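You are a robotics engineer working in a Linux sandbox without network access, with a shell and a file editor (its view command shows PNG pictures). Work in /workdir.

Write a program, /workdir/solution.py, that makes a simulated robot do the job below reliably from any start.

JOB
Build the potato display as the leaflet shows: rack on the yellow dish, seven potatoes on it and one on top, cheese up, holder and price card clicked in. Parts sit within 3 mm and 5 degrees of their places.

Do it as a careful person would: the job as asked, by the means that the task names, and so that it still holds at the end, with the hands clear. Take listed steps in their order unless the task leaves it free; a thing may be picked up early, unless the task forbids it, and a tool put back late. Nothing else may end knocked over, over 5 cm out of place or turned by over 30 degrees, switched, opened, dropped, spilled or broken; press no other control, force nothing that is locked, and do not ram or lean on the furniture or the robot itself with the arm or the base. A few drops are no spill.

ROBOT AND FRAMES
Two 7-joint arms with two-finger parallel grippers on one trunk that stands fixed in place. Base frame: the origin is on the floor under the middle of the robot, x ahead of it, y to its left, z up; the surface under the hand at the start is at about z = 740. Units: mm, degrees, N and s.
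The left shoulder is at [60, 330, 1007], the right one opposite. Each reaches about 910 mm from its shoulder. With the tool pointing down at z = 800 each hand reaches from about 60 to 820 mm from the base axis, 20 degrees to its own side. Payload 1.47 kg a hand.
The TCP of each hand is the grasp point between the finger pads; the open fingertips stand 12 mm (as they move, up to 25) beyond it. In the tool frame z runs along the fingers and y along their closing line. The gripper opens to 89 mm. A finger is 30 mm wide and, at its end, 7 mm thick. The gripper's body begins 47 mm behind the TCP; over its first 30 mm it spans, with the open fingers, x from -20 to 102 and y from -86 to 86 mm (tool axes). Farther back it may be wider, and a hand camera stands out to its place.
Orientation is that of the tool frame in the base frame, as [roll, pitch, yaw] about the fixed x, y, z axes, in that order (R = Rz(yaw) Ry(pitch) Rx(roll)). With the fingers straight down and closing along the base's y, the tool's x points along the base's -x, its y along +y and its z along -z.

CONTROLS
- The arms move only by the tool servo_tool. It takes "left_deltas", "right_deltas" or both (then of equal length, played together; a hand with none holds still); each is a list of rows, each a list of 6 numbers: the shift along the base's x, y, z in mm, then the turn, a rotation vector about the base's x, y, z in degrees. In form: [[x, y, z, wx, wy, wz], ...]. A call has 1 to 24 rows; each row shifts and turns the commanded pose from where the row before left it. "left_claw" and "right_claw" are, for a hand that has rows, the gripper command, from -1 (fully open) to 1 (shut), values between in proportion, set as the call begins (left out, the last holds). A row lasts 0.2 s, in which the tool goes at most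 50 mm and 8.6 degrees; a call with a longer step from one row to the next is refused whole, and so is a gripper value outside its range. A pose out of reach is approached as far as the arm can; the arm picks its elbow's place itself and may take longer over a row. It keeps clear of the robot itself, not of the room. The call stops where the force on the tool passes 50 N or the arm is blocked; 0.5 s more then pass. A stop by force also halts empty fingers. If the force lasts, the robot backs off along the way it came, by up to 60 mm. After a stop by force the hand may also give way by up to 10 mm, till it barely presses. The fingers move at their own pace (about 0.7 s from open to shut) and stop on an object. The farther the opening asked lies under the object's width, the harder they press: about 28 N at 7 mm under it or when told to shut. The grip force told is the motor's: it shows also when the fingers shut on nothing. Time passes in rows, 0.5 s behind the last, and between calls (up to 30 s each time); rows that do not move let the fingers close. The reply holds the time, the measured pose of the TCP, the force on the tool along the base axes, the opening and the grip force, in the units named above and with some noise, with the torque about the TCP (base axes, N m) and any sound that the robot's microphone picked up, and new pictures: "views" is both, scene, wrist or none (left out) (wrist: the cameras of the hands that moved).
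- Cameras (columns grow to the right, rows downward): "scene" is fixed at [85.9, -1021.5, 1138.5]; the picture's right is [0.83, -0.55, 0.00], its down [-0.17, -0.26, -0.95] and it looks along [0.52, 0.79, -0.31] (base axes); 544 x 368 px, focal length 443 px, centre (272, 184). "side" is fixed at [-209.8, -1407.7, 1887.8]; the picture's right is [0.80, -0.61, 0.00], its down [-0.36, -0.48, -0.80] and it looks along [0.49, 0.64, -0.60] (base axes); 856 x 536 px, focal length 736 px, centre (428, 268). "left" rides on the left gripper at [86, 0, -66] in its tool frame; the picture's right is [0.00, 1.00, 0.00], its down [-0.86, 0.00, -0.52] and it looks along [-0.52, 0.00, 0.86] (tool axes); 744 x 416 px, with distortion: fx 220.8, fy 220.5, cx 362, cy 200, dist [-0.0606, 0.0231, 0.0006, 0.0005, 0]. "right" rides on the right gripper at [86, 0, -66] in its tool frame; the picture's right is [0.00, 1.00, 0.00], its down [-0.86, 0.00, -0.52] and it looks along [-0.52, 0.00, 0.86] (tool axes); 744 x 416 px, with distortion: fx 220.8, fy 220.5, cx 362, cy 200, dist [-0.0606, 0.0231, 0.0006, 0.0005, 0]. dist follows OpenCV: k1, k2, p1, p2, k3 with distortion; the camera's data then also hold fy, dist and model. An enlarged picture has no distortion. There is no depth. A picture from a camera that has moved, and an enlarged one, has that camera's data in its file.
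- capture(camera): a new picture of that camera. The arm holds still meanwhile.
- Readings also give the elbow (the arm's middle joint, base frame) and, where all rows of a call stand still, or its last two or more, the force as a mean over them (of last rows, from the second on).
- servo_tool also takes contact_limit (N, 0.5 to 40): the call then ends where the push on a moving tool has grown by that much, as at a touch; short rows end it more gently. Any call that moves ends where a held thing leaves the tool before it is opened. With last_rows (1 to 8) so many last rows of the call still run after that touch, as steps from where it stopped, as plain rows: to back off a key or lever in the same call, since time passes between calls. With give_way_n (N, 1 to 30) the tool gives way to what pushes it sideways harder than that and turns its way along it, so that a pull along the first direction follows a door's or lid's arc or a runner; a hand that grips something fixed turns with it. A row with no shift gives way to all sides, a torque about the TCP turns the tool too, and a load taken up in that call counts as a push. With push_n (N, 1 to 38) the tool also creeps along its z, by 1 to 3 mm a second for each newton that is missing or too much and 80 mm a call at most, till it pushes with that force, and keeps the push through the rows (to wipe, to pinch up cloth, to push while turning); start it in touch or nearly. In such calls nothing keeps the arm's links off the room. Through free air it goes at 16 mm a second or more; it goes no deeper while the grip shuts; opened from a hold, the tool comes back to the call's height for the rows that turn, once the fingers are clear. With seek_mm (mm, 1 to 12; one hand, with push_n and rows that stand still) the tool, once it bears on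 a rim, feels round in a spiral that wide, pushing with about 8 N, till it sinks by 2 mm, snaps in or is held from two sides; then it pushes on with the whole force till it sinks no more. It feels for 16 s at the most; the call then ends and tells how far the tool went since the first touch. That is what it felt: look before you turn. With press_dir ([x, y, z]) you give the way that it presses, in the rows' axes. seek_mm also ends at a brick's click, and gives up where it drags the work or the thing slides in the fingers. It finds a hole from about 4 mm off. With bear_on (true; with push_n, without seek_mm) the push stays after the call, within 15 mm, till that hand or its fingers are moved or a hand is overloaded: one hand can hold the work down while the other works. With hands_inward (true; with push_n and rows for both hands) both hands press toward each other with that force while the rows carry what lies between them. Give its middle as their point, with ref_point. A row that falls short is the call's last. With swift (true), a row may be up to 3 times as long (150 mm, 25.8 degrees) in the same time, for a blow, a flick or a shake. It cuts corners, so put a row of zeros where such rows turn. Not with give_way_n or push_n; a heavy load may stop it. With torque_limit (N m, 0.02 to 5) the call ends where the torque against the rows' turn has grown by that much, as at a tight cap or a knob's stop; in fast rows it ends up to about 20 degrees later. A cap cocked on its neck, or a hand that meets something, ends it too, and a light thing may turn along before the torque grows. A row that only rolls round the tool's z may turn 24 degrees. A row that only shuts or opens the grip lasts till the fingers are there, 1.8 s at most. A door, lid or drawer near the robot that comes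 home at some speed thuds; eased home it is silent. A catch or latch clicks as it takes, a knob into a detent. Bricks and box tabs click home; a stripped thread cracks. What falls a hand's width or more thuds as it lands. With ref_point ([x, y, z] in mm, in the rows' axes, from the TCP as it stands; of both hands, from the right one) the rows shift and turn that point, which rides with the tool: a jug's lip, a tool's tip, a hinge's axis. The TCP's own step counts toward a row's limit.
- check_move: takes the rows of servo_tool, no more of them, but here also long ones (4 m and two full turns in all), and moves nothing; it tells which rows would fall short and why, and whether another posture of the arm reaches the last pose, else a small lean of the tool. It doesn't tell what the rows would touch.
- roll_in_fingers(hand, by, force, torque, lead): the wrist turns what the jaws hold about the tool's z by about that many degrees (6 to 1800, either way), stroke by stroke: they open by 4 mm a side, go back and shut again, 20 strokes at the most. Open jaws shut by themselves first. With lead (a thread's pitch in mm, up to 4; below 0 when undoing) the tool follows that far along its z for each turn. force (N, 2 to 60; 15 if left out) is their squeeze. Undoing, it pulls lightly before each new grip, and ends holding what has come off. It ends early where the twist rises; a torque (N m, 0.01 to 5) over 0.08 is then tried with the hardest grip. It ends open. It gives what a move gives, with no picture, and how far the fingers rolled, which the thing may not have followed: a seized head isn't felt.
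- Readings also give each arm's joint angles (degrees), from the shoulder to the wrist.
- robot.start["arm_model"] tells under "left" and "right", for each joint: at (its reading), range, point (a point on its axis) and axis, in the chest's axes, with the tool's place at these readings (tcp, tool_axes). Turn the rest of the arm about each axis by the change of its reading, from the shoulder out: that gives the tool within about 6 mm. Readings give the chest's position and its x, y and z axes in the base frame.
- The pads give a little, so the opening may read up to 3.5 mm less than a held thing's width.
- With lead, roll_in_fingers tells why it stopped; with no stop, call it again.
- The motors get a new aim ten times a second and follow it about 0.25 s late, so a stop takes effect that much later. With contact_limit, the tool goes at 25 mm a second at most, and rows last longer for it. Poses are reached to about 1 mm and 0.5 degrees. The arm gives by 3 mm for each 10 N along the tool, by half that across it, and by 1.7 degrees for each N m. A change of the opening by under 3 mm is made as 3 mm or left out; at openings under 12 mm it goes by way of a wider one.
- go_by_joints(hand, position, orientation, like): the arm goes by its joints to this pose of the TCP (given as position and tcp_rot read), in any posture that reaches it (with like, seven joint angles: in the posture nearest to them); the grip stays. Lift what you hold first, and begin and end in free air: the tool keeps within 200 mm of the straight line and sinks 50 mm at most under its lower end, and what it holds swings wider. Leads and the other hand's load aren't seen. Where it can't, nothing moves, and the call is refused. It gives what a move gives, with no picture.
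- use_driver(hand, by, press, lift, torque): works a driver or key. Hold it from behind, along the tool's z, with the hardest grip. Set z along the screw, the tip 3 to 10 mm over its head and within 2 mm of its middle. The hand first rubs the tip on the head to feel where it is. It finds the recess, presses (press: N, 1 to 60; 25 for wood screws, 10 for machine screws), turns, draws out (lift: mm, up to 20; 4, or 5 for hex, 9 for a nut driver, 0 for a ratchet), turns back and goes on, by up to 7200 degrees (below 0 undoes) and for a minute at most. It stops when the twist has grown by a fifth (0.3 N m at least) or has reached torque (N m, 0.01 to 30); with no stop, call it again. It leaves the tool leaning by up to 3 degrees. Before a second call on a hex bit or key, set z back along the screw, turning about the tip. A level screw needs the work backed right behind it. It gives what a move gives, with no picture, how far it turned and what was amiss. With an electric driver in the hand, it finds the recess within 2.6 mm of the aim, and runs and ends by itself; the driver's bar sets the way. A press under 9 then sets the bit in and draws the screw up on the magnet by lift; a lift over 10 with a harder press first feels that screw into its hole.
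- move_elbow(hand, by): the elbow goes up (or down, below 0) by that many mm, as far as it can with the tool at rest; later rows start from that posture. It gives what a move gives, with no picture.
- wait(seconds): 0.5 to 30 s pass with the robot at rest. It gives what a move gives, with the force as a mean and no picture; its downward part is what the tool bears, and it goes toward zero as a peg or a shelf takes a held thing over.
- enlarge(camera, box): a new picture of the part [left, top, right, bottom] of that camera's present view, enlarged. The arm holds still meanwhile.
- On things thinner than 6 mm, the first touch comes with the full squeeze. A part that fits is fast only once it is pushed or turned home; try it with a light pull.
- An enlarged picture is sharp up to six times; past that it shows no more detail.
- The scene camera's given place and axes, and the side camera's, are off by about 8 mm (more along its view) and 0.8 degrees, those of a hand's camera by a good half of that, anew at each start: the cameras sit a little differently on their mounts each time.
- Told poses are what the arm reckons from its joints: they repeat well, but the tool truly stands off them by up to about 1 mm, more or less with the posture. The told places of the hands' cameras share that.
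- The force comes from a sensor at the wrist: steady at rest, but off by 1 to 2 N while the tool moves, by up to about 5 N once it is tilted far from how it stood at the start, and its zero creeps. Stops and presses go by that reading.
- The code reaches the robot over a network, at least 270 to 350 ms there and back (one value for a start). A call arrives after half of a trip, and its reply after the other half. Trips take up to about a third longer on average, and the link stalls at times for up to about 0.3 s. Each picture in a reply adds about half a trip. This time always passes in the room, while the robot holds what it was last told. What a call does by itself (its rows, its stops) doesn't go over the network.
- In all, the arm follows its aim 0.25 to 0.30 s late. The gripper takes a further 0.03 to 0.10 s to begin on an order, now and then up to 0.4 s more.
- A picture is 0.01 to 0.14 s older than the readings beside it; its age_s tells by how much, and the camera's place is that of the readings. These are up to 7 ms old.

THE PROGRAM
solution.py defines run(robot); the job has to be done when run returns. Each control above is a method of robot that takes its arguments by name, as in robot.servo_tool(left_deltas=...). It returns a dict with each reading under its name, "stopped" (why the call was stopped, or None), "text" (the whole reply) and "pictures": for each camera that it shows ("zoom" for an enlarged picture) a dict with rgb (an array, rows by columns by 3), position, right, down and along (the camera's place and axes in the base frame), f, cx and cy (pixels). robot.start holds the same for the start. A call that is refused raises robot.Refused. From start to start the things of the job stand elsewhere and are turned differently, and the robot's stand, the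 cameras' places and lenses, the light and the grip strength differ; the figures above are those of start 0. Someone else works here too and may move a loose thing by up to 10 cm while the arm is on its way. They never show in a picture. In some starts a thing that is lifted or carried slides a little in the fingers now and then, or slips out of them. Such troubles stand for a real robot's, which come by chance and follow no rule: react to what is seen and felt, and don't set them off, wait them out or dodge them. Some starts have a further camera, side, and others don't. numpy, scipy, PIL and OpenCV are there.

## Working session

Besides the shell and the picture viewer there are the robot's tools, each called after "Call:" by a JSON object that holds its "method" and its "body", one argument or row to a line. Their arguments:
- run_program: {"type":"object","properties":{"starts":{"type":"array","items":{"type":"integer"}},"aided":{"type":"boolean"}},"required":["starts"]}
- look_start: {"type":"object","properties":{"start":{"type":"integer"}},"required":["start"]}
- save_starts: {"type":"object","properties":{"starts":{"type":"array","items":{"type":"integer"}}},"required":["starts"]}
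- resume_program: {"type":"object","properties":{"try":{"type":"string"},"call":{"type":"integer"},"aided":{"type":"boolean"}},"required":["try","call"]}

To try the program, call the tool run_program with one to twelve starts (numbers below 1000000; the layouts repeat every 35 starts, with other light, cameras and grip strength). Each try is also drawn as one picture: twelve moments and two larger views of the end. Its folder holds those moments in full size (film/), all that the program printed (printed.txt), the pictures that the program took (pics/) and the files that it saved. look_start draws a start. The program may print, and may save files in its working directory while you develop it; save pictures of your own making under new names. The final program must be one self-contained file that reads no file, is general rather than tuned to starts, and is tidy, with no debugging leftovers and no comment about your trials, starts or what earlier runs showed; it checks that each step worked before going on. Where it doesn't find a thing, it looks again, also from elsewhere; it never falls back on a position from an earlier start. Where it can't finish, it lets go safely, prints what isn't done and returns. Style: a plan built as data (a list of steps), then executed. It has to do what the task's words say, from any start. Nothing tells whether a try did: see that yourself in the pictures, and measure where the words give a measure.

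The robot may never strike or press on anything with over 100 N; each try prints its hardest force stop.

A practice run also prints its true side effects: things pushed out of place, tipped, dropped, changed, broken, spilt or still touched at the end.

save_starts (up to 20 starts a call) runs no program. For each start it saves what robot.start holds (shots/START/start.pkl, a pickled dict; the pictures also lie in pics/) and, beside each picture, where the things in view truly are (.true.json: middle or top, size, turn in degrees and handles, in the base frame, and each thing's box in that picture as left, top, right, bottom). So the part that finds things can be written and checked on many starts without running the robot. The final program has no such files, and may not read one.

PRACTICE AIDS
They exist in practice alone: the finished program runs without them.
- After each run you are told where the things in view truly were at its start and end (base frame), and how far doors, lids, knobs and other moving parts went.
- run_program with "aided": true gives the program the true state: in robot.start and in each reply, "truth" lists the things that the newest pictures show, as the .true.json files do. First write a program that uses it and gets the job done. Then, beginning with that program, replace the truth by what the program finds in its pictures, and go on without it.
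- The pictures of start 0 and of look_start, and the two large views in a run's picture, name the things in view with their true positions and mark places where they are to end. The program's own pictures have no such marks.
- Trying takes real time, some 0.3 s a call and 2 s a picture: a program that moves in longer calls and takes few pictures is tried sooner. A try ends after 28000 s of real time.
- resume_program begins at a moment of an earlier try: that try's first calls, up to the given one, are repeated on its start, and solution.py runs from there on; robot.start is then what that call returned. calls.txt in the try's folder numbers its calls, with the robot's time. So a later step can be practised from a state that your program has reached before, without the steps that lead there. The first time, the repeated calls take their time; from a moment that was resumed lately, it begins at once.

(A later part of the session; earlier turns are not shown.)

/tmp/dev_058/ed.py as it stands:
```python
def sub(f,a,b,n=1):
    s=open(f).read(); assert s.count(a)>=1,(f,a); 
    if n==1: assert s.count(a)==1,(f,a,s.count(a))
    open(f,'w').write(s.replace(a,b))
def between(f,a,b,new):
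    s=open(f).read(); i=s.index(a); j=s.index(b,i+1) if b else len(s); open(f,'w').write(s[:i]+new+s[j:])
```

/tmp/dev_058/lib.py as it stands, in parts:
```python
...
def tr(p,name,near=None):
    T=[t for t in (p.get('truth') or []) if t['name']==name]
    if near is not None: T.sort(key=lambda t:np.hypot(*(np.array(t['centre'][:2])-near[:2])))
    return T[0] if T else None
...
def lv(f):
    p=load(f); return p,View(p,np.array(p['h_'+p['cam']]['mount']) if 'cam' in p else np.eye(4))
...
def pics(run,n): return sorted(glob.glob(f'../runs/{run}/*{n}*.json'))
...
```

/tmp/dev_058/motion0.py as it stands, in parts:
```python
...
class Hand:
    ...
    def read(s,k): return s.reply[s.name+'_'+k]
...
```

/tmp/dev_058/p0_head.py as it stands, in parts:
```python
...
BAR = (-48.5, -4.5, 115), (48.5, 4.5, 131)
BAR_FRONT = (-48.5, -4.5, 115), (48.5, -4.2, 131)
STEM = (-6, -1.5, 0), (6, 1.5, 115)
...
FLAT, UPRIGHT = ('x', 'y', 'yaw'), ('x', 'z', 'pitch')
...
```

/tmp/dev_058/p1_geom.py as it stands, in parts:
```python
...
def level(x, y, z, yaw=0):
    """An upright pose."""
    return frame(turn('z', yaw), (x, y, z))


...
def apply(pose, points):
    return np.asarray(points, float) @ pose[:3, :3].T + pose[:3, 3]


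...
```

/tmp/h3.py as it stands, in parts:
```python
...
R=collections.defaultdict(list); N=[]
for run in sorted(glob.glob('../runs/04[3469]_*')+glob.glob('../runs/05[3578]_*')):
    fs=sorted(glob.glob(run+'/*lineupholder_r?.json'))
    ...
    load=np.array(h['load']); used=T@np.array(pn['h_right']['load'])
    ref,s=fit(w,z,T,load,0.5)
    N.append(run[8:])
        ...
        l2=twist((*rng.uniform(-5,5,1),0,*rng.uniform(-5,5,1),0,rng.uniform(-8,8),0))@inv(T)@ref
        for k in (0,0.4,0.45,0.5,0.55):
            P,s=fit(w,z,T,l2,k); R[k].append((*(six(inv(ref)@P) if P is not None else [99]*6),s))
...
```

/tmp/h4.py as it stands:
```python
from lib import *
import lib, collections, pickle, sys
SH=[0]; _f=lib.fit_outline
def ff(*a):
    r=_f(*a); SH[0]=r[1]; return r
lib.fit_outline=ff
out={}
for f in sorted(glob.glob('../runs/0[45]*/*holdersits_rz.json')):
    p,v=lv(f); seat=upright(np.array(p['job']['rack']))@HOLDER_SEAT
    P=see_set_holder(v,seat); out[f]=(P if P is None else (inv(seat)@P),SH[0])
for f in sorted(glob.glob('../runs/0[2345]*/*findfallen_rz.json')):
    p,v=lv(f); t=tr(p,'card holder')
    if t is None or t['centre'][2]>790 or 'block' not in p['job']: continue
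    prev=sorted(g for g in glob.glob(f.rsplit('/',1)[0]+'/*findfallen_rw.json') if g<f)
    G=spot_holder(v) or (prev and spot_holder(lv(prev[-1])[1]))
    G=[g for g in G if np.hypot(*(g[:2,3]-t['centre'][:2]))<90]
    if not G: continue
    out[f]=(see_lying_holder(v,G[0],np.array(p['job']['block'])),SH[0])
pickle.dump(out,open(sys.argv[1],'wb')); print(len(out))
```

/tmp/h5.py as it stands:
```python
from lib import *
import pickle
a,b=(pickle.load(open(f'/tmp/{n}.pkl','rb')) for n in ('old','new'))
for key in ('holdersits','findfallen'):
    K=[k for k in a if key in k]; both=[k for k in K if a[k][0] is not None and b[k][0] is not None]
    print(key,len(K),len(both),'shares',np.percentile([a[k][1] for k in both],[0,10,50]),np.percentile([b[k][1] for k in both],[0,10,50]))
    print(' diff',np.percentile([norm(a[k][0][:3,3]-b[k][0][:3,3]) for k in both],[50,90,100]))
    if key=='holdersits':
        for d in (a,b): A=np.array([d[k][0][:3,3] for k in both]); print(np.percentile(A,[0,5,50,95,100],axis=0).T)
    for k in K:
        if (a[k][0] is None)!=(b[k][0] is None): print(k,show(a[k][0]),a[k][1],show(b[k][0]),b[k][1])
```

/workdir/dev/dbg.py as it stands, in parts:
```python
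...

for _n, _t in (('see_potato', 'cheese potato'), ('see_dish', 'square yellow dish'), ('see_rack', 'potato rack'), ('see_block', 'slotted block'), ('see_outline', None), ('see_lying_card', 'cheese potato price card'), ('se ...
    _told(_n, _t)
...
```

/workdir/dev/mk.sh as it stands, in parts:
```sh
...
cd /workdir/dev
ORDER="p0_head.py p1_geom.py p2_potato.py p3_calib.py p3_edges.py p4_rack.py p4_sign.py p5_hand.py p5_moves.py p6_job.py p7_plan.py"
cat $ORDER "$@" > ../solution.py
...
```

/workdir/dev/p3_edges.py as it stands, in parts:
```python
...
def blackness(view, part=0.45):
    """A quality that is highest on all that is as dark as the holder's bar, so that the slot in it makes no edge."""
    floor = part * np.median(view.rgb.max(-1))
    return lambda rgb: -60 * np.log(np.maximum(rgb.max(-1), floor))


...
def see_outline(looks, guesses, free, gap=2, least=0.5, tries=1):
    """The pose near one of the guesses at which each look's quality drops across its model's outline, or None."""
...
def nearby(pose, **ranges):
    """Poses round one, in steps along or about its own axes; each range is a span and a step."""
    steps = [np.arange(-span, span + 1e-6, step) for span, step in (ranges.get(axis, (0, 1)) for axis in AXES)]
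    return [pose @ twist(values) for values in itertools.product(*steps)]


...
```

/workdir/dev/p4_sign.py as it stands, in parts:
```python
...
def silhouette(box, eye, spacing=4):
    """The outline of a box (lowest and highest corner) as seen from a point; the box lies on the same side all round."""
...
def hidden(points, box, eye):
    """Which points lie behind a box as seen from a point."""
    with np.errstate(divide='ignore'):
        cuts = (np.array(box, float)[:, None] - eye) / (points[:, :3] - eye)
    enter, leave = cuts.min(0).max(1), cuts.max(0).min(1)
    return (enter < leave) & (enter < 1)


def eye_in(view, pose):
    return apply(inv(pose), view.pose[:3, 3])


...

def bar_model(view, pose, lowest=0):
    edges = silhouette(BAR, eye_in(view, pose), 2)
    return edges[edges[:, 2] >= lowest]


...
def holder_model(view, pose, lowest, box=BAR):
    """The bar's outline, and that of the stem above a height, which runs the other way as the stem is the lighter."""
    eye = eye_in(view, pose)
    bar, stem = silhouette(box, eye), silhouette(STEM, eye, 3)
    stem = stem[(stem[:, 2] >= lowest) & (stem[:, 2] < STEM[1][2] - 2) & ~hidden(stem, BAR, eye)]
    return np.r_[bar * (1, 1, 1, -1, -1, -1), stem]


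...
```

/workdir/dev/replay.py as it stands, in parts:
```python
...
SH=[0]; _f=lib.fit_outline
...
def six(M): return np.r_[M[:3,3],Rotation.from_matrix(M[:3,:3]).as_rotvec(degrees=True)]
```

View /tmp/g.png

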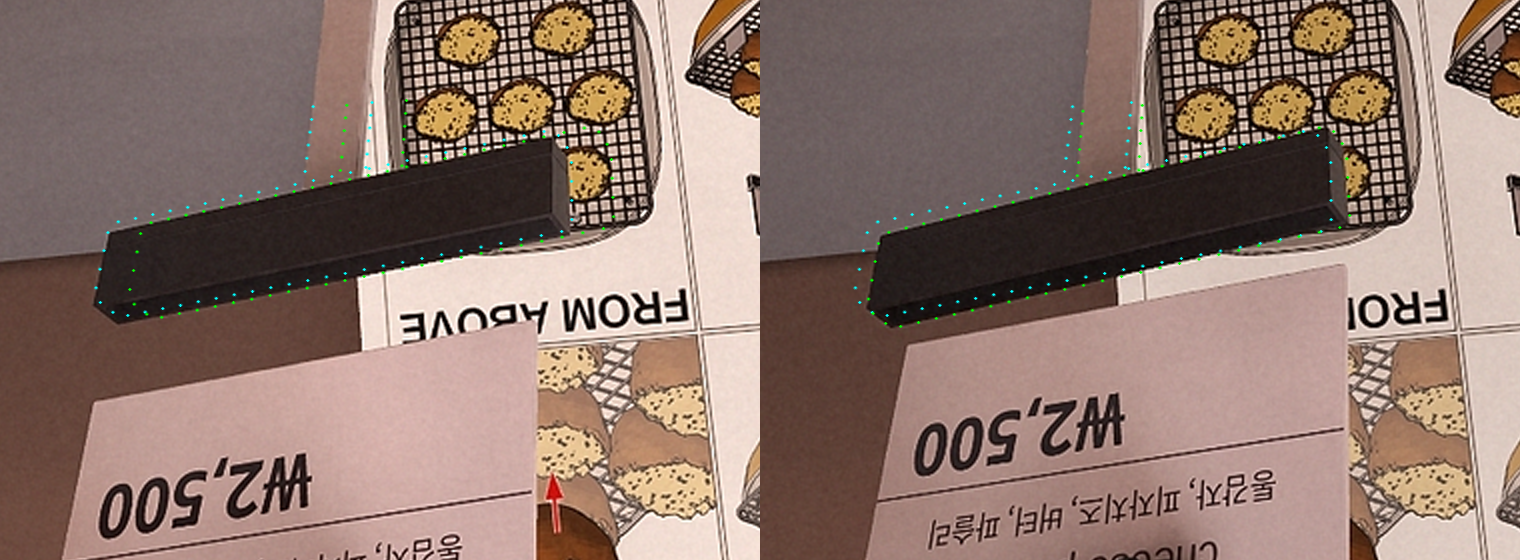

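```bash
cd /workdir/dev; cat > /tmp/b2.py <<'E'
from replay import *
import collections
rng=np.random.default_rng(0)
def model(view,pose,box,w,stem_on,spacing=4):
    eye = eye_in(view, pose)
    bar, stem = silhouette(box, eye,spacing), silhouette(STEM, eye, 3)
    stem = stem[(stem[:, 2] >= 95) & (stem[:, 2] < STEM[1][2] - 2) & ~hidden(stem, BAR, eye)]
    bar=np.repeat(bar,np.where(np.abs(bar[:,3])<0.5,w,1),0)
    return bar,stem
def variants(v,H,box):
    flip=(1,1,1,-1,-1,-1)
    b1,s=model(v,H,box,1,1); b3,_=model(v,H,box,3,1)
    yield 'old',[(v,np.r_[b1*flip,s],lightness)]
    yield 'w3',[(v,np.r_[b3*flip,s],lightness)]
    yield 'w3black+stem',[(v,b3,blackness(v)),(v,s,lightness)]
    yield 'w3black.3+stem',[(v,b3,blackness(v,0.3)),(v,s,lightness)]
    yield 'w3black.3',[(v,b3,blackness(v,0.3))]
    yield 'w3nostem',[(v,b3*flip,lightness)]
R=collections.defaultdict(list); N=[]
for run in sorted(glob.glob('../runs/04[3469]_*')+glob.glob('../runs/05[35789]_*')):
    a=sorted(glob.glob(run+'/*lineupcard_lz.json')); b=sorted(glob.glob(run+'/*cardsits_lz.json'))
    if not a or not b: continue
    for f,box in ((a[0],BAR),(a[-1],BAR),(b[-1],BAR_FRONT)):
        p,v=lv(f); H=np.array(p['job']['holder']); t=tr(p,'card holder')
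        H2=H@level(rng.uniform(-2,2),0,rng.uniform(-2,2)); N.append((f[8:28],box is BAR))
        for k,looks in variants(v,H2,box):
            P=see_outline(looks,nearby(H2,x=(9,1.5),z=(9,1.5)),UPRIGHT,least=0)
            R[k].append([np.nan]*3+[0] if P is None else [*apply(inv(H),apply(P,(0,0,123)))[[0,2]]-(0,123),six(inv(H)@P)[4],SH[0]])
M=np.nanmedian(np.array(list(R.values()))[:,:,:3],0); print(len(M),np.percentile(M,[0,5,50,95,100],axis=0).T)
for k in R:
    A=np.array(R[k]); d=A[:,:3]-M; bad=~(np.abs(d).max(1)<0.9)
    print(k,'bad',bad.sum(),'sd',d[~bad].std(0),'share',np.percentile(A[~bad,3],[0,2,10,50]),[(N[i][0],d[i].round(1).tolist(),round(A[i,3],2)) for i in np.where(bad)[0]][:5])
E
time ./py /tmp/b2.py
```

```text
246 [[-4.72 -2.89  0.21  2.51  3.55]
 [-3.43 -1.86  0.26  1.98  3.91]
 [-2.17 -0.67 -0.11  0.48  0.89]]
old bad 2 sd [0.08 0.01 0.07] share [0.6  0.65 0.8  0.92] [('044_start187/148_car', [0.9, 0.0, -0.0], np.float64(0.8)), ('058_start257/152_car', [-1.6, -0.0, -0.0], np.float64(0.7))]
w3 bad 1 sd [0.04 0.01 0.03] share [0.59 0.66 0.75 0.89] [('058_start257/152_car', [-1.5, -0.0, -0.1], np.float64(0.62))]
w3black+stem bad 1 sd [0.04 0.02 0.04] share [0.67 0.71 0.76 0.92] [('058_start257/152_car', [1.5, 0.0, 0.0], np.float64(0.7))]
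w3black.3+stem bad 1 sd [0.04 0.02 0.05] share [0.59 0.7  0.77 0.91] [('058_start257/152_car', [-1.5, 0.0, -0.1], np.float64(0.62))]
w3black.3 bad 7 sd [0.14 0.02 0.06] share [0.67 0.71 0.79 0.95] [('044_start185/159_lin', [2.4, -0.0, 0.0], np.float64(0.75)), ('044_start185/159_lin', [2.6, -0.0, 0.0], np.float64(0.75)), ('055_start125/125_lin', [1.5, -0.0, 0.1], np.float64(0.68)), ('055_start127/128_lin', [-1.0, 0.0, -0.3], np.float64(0.75)), ('055_start127/129_lin', [-0.9, 0.0, -0.2], np.float64(0.76))]
w3nostem bad 4 sd [0.16 0.02 0.04] share [0.58 0.71 0.78 0.91] [('044_start185/159_lin', [2.4, -0.0, 0.0], np.float64(0.75)), ('055_start125/125_lin', [1.5, -0.0, 0.1], np.float64(0.68)), ('058_start257/152_car', [1.8, 0.0, 0.0], np.float64(0.85)), ('059_start281/129_lin', [-3.8, -0.0, -0.1], np.float64(0.73))]
real	1m14.691s
user	1m13.503s
sys	0m0.857s
```

```bash
cd /workdir/dev; python3 - <<'E'
s=open('/tmp/b2.py').read()
s=s[:s.index("R=coll")]+'''
for f in pics('059_start271','lineupcard_lz')[:4]+pics('059_start281','lineupcard_lz')[:1]+pics('044_start185','lineupcard_lz')[:1]:
    p,v=lv(f); H=np.array(p['job']['holder']); R=collections.defaultdict(list)
    for n in range(16):
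        H2=H@level(rng.uniform(-2,2),0,rng.uniform(-2,2))
        for k,looks in variants(v,H2,BAR):
            P=see_outline(looks,nearby(H2,x=(9,1.5),z=(9,1.5)),UPRIGHT,least=0)
            R[k].append(round(apply(inv(H),apply(P,(0,0,123)))[0]))
    print(f[8:28],{k:dict(collections.Counter(x)) for k,x in R.items()})
'''
open('/tmp/b3.py','w').write(s)
E
./py /tmp/b3.py
```

```text
059_start271/132_lin {'old': {-8: 12, 0: 3, -4: 1}, 'w3': {0: 16}, 'w3black+stem': {0: 16}, 'w3black.3+stem': {0: 16}, 'w3black.3': {0: 16}, 'w3nostem': {0: 16}}
059_start271/133_lin {'old': {-8: 15, 0: 1}, 'w3': {0: 16}, 'w3black+stem': {0: 16}, 'w3black.3+stem': {0: 16}, 'w3black.3': {0: 16}, 'w3nostem': {0: 16}}
059_start271/134_lin {'old': {-8: 13, 0: 3}, 'w3': {0: 16}, 'w3black+stem': {0: 16}, 'w3black.3+stem': {0: 16}, 'w3black.3': {0: 16}, 'w3nostem': {0: 16}}
059_start271/135_lin {'old': {-3: 16}, 'w3': {-3: 16}, 'w3black+stem': {-3: 16}, 'w3black.3+stem': {-3: 16}, 'w3black.3': {-3: 16}, 'w3nostem': {-3: 16}}
059_start281/129_lin {'old': {-1: 16}, 'w3': {-1: 16}, 'w3black+stem': {-1: 16}, 'w3black.3+stem': {-1: 16}, 'w3black.3': {-1: 16}, 'w3nostem': {-5: 4, -1: 12}}
044_start185/159_lin {'old': {-2: 16}, 'w3': {-2: 16}, 'w3black+stem': {-2: 16}, 'w3black.3+stem': {-2: 16}, 'w3black.3': {0: 13, -2: 3}, 'w3nostem': {0: 12, -2: 4}}
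```

```bash
cd /workdir/dev; python3 - <<'E'
from ed import sub
sub('p4_sign.py','''def bar_model(view, pose, lowest=0):
    edges = silhouette(BAR, eye_in(view, pose), 2)
    return edges[edges[:, 2] >= lowest]
''','''def bar_model(view, pose, lowest=0, box=BAR):
    """The bar's outline above a height; its short ends, which tell where it lies lengthwise, count threefold."""
    edges = silhouette(box, eye_in(view, pose), 3)
    return np.repeat(edges, np.where(np.abs(edges[:, 3]) < 0.5, 3, 1) * (edges[:, 2] >= lowest), 0)
''')
sub('p4_sign.py','''    bar, stem = silhouette(box, eye), silhouette(STEM, eye, 3)
''','''    bar, stem = bar_model(view, pose, 0, box), silhouette(STEM, eye, 2.5)
''')
E
sed -i "s/for k in (0,0.4,0.45,0.5,0.55):/for k in (0.45,):/; s/ref,s=fit(w,z,T,load,0.5)/ref,s=fit(w,z,T,load,0.45)/; s/05\[3578\]/05[35789]/" /tmp/h3.py
(./py /tmp/h3.py > /tmp/o1.txt &) ; ./py /tmp/h4.py /tmp/new.pkl; sed -i 's/K=\[k for k in a if key in k\]/K=[k for k in a if key in k and k in b]/' /tmp/h5.py; ./py /tmp/h5.py; sleep 45; cat /tmp/o1.txt
```

```text
134
holdersits 89 77 shares [1. 1. 1.] [1. 1. 1.]
 diff [0.07 0.15 0.6 ]
[[-1.92 -1.16 -0.26  0.32  0.76]
 [-0.69 -0.04  1.06  1.77  1.98]
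 [-0.52 -0.15  0.41  1.21  9.26]]
[[-1.92 -1.15 -0.25  0.34  0.79]
 [-0.73 -0.06  1.06  1.74  2.01]
 [-0.31  0.02  0.51  1.24  9.34]]
findfallen 33 32 shares [0.89 0.95 1.  ] [0.84 0.94 1.  ]
 diff [0.17 0.6  0.87]
058_start250 differs [-0.26 -1.22 -4.81 -3.78  0.3  -0.1 ] 0.8181818181818182 [-0.05  4.52  1.6   1.67  0.06  0.31]
0.45 bad 0 of 188 sd [0.   0.   0.01 0.   0.01 0.  ] mean [-0.  0.  0. -0. -0. -0.] share [0.74 0.81 0.84] []
```

```bash
cd /workdir/dev; ls; cat mk.sh; wc -l p[0-9]*.py; ls ../runs | tail -20
```

```text
align.py
base0.py
bundle.npz
bundle.py
dbg.py
e1.py
e2.py
e3.py
e4.py
e5.py
e6.py
e7.py
e8.py
ed.py
hist.py
kin.py
lay.py
leaf.py
leafH0.npy
leaf_rect.png
lib.py
margins.py
mk.sh
model.npy
motion0.py
near.py
p0_head.py
p1_geom.py
p2_potato.py
p3_calib.py
p3_edges.py
p4_rack.py
p4_sign.py
p5_hand.py
p5_moves.py
p6_job.py
p7_plan.py
py
reach.py
rep.py
replay.py
res.sh
specks.txt
spk.py
t2.py
t3.py
t4.py
t5.py
t6.py
t7.py
t8.py
t9.py
t_geo.py
t_plan.py
t_pot.py
t_rack.py
t_rack2.py
t_sign.py
util.py
#!/bin/sh
cd /workdir/dev
ORDER="p0_head.py p1_geom.py p2_potato.py p3_calib.py p3_edges.py p4_rack.py p4_sign.py p5_hand.py p5_moves.py p6_job.py p7_plan.py"
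cat $ORDER "$@" > ../solution.py
python3 -m pyflakes ../solution.py 2>/dev/null | head; python3 -c "import ast;ast.parse(open('../solution.py').read())"; wc -l ../solution.py
    85 p0_head.py
   114 p1_geom.py
   120 p2_potato.py
    15 p3_calib.py
   158 p3_edges.py
   123 p4_rack.py
   192 p4_sign.py
   261 p5_hand.py
   133 p5_moves.py
   925 p6_job.py
    49 p7_plan.py
  2175 total
058_start258
058_start259
058_start260
058_start261
058_start262
058_start263
058_start264
058_start265
059_start250
059_start266
059_start267
059_start268
059_start269
059_start270
059_start271
059_start272
059_start273
059_start274
059_start280
059_start281
```

```bash
cd /workdir/dev; cat replay.py; cat dbg.py | head -120
```

```text
from lib import *
import lib, pickle, functools
def records(run):
    with open(run+'/seen.pkl','rb') as f:
        while True:
            try: yield pickle.load(f)
            except EOFError: return
def build(x,run,alter=None,views=None):
    views={} if views is None else views
    if isinstance(x,tuple) and len(x)==2 and isinstance(x[0],str):
        if x[0]=='VIEW':
            p,v=lv(f'{run}/{x[1]}'); v.pic=x[1]; v.p=p
            if alter: v.rgb=alter(v.rgb)
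            views['last']=v; return v
        if x[0]=='FUNC': return lib.blackness(views['last']) if x[1]=='blackness' else getattr(lib,x[1])
        if x[0]=='POSES': return list(x[1].astype(float))
    if isinstance(x,list): return [build(y,run,alter,views) for y in x]
    if isinstance(x,tuple): return tuple(build(y,run,alter,views) for y in x)
    return x
def picname(x):
    if isinstance(x,tuple) and len(x)==2 and isinstance(x[0],str): return x[1] if x[0]=='VIEW' else None
    if isinstance(x,(list,tuple)):
        for y in x:
            n=picname(y)
            if n: return n
SH=[0]; _f=lib.fit_outline
def ff(*a):
    r=_f(*a); SH[0]=r[1]; return r
lib.fit_outline=ff
def six(M): return np.r_[M[:3,3],Rotation.from_matrix(M[:3,:3]).as_rotvec(degrees=True)]


# ======== debugging hooks
import json as _json, functools as _ft, traceback as _tb, time as _time
from PIL import Image as _Image
np.set_printoptions(suppress=True, linewidth=200, precision=1)
TAG = ['x']
DEBUG = {}
_fo = fit_outline
def fit_outline(*a):
    r = _fo(*a); DEBUG['share'] = r[1]; return r
_count = [0]
TRUTH = {}
_log = open('log.txt', 'w'); _trace = open('trace.txt', 'w')
def log(*a):
    print(*a, file=_log, flush=True)


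class Spy:
    def __init__(self, robot):
        self.__dict__['r'] = robot
        self.__dict__['hands'] = {}
        self.__dict__['n'] = [0]

    def __getattr__(self, k):
        v = getattr(self.r, k)
        if not callable(v) or k == 'Refused':
            return v

        def call(**kw):
            out = v(**kw)
            self.n[0] += 1
            TRUTH['clock'], TRUTH['n'] = out.get('clock', TRUTH.get('clock')), self.n[0]
            if out.get('truth'):
                TRUTH['last'] = out['truth']
            for name, p in (out.get('pictures') or {}).items():
                cam = kw.get('camera', name)
                _count[0] += 1
                f = '%03d_%s_%s%s' % (_count[0], TAG[-1], cam[0], 'z' if name == 'zoom' else 'w')
                TRUTH['pic'] = f
                _Image.fromarray(p['rgb']).save(f + '.png', compress_level=1)
                d = {a: (b.tolist() if hasattr(b, 'tolist') else b) for a, b in p.items() if a != 'rgb'}
                d['truth'] = out.get('truth')
                for n, h in self.hands.items():
                    d['h_' + n] = dict(tcp=h.read('position'), rot=h.read('tcp_rot'), width=h.read('width'), mount=h.mount.tolist(), load=None if h.load is None else h.load.tolist())
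                d['cam'] = cam
                d['job'] = {a: getattr(JOB[0], a).tolist() for a in ('dish', 'rack', 'block', 'holder') if getattr(JOB[0], a, None) is not None}
                _json.dump(d, open(f + '.json', 'w'))
            if k == 'go_by_joints':
                log('    joints #%d %.0fs' % (self.n[0], out['clock']), kw['hand'], np.round(out[kw['hand'] + '_joint angles']).astype(int).tolist(), out[kw['hand'] + '_position'], out['stopped'])
            if k == 'servo_tool':
                n = 'left' if 'left_deltas' in kw else 'right'
                print(self.n[0], '%.0f' % out['clock'], TAG[-1], n[0], len(kw[n + '_deltas']), out[n + '_position'], out[n + '_tcp_rot'], 'F', out[n + '_contact_force'], 'w', out[n + '_width'], np.round(out[n + '_joint angles']).astype(int).tolist(), out['stopped'] and out['stopped'][:60], file=_trace, flush=True)
                notes = [l for l in out['text'].split('\n') if 'joints allow' not in l and not ('force on the tool changed' in l and TAG[-1] in ('setpotato', 'setrack', 'moveaside', 'drag', 'takelyingholder')) and not l.startswith(('left_', 'right_', 'chest', 'clock'))]
                n = 'left' if 'left_deltas' in kw else 'right'
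                q = np.round(out[n + '_joint angles']).astype(int).tolist()
                if abs(q[4]) > 140 or abs(q[6]) > 172:
                    if TRUTH.get('q') != q: notes.append('WRIST')
                    TRUTH['q'] = q
                notes = [n for n in notes if not n.startswith('stops so far')]
                if notes:
                    log('    ! #%d %s %.0fs %s' % (self.n[0], TAG[-1], out['clock'], n[0]), out[n + '_position'], out[n + '_contact_force'], out[n + '_width'], q, ' | '.join(notes)[:170])
            return out
        return call


def true(name, near=None):
    T = [t for t in TRUTH.get('last', []) if t['name'] == name]
    if near is not None:
        T.sort(key=lambda t: norm(np.array(t['centre']) - near[:3] + (0, 0, 20)))
    return T[0] if T else None


def brief(t):
    return '' if t is None else 'T(%d %d %d yaw %d tilt %d)' % (*t['centre'], t['yaw'], t['tilt'])


def show(P):
    return 'None' if P is None else '(%.1f %.1f %.1f yaw %.1f tilt %.1f)' % (*P[:3, 3], yaw_of(P), tilt_of(P))


def six(M):
    return np.round(np.r_[M[:3, 3], Rotation.from_matrix(M[:3, :3]).as_rotvec(degrees=True)], 1).tolist()


def _tagged(name, f):
    @_ft.wraps(f)
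    def g(*a, **k):
        TAG.append(name)
        try:
            return f(*a, **k)
        finally:
            TAG.pop()
    return g


for _n in ('find_dish', 'find_loose_rack', 'find_block', 'fetch_potato', 'fallen_potato', 'move_aside', 'take_potato', 'take_holder', 'line_up_holder', 'line_up_card', 'recover', 'click_in', 'find_fallen', 'drag', 'pinch_card', 'take_card', 'take_lying_holder', 'pick_up_holder'):
    setattr(Job, _n, _tagged(_n.replace('_', ''), getattr(Job, _n)))


def _told(name, thing):
    f = globals()[name]
    def g(*a, **k):
        DEBUG['share'] = -1
        r = f(*a, **k)
        P = r[0] if isinstance(r, tuple) else r
        extra = (0 if r[1] is None else len(r[1])) if isinstance(r, tuple) else '%.2f' % DEBUG['share']
        if name == 'see_outline' and TAG[-1] in ('finddish', 'findblock', 'findfallen'): return r
        log('   ', TRUTH.get('pic'), name, show(P), extra, brief(true(thing, None if P is None else P[:3, 3])) if thing else '')
        return r
    globals()[name] = g


for _n, _t in (('see_potato', 'cheese potato'), ('see_dish', 'square yellow dish'), ('see_rack', 'potato rack'), ('see_block', 'slotted block'), ('see_outline', None), ('see_lying_card', 'cheese potato price card'), ('see_lying_holder', 'card holder'), ('see_table_edge', None)):
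    _told(_n, _t)

_fd = see_face_down
def see_face_down(*a):
    r = _fd(*a); log('    FACEDOWN', TRUTH.get('pic'), show(r[0]) if r else None, '%.2f' % DEBUG['share'], brief(true('cheese potato', a[1][:3, 3]))); return r
_tp = Job.take_potato
```

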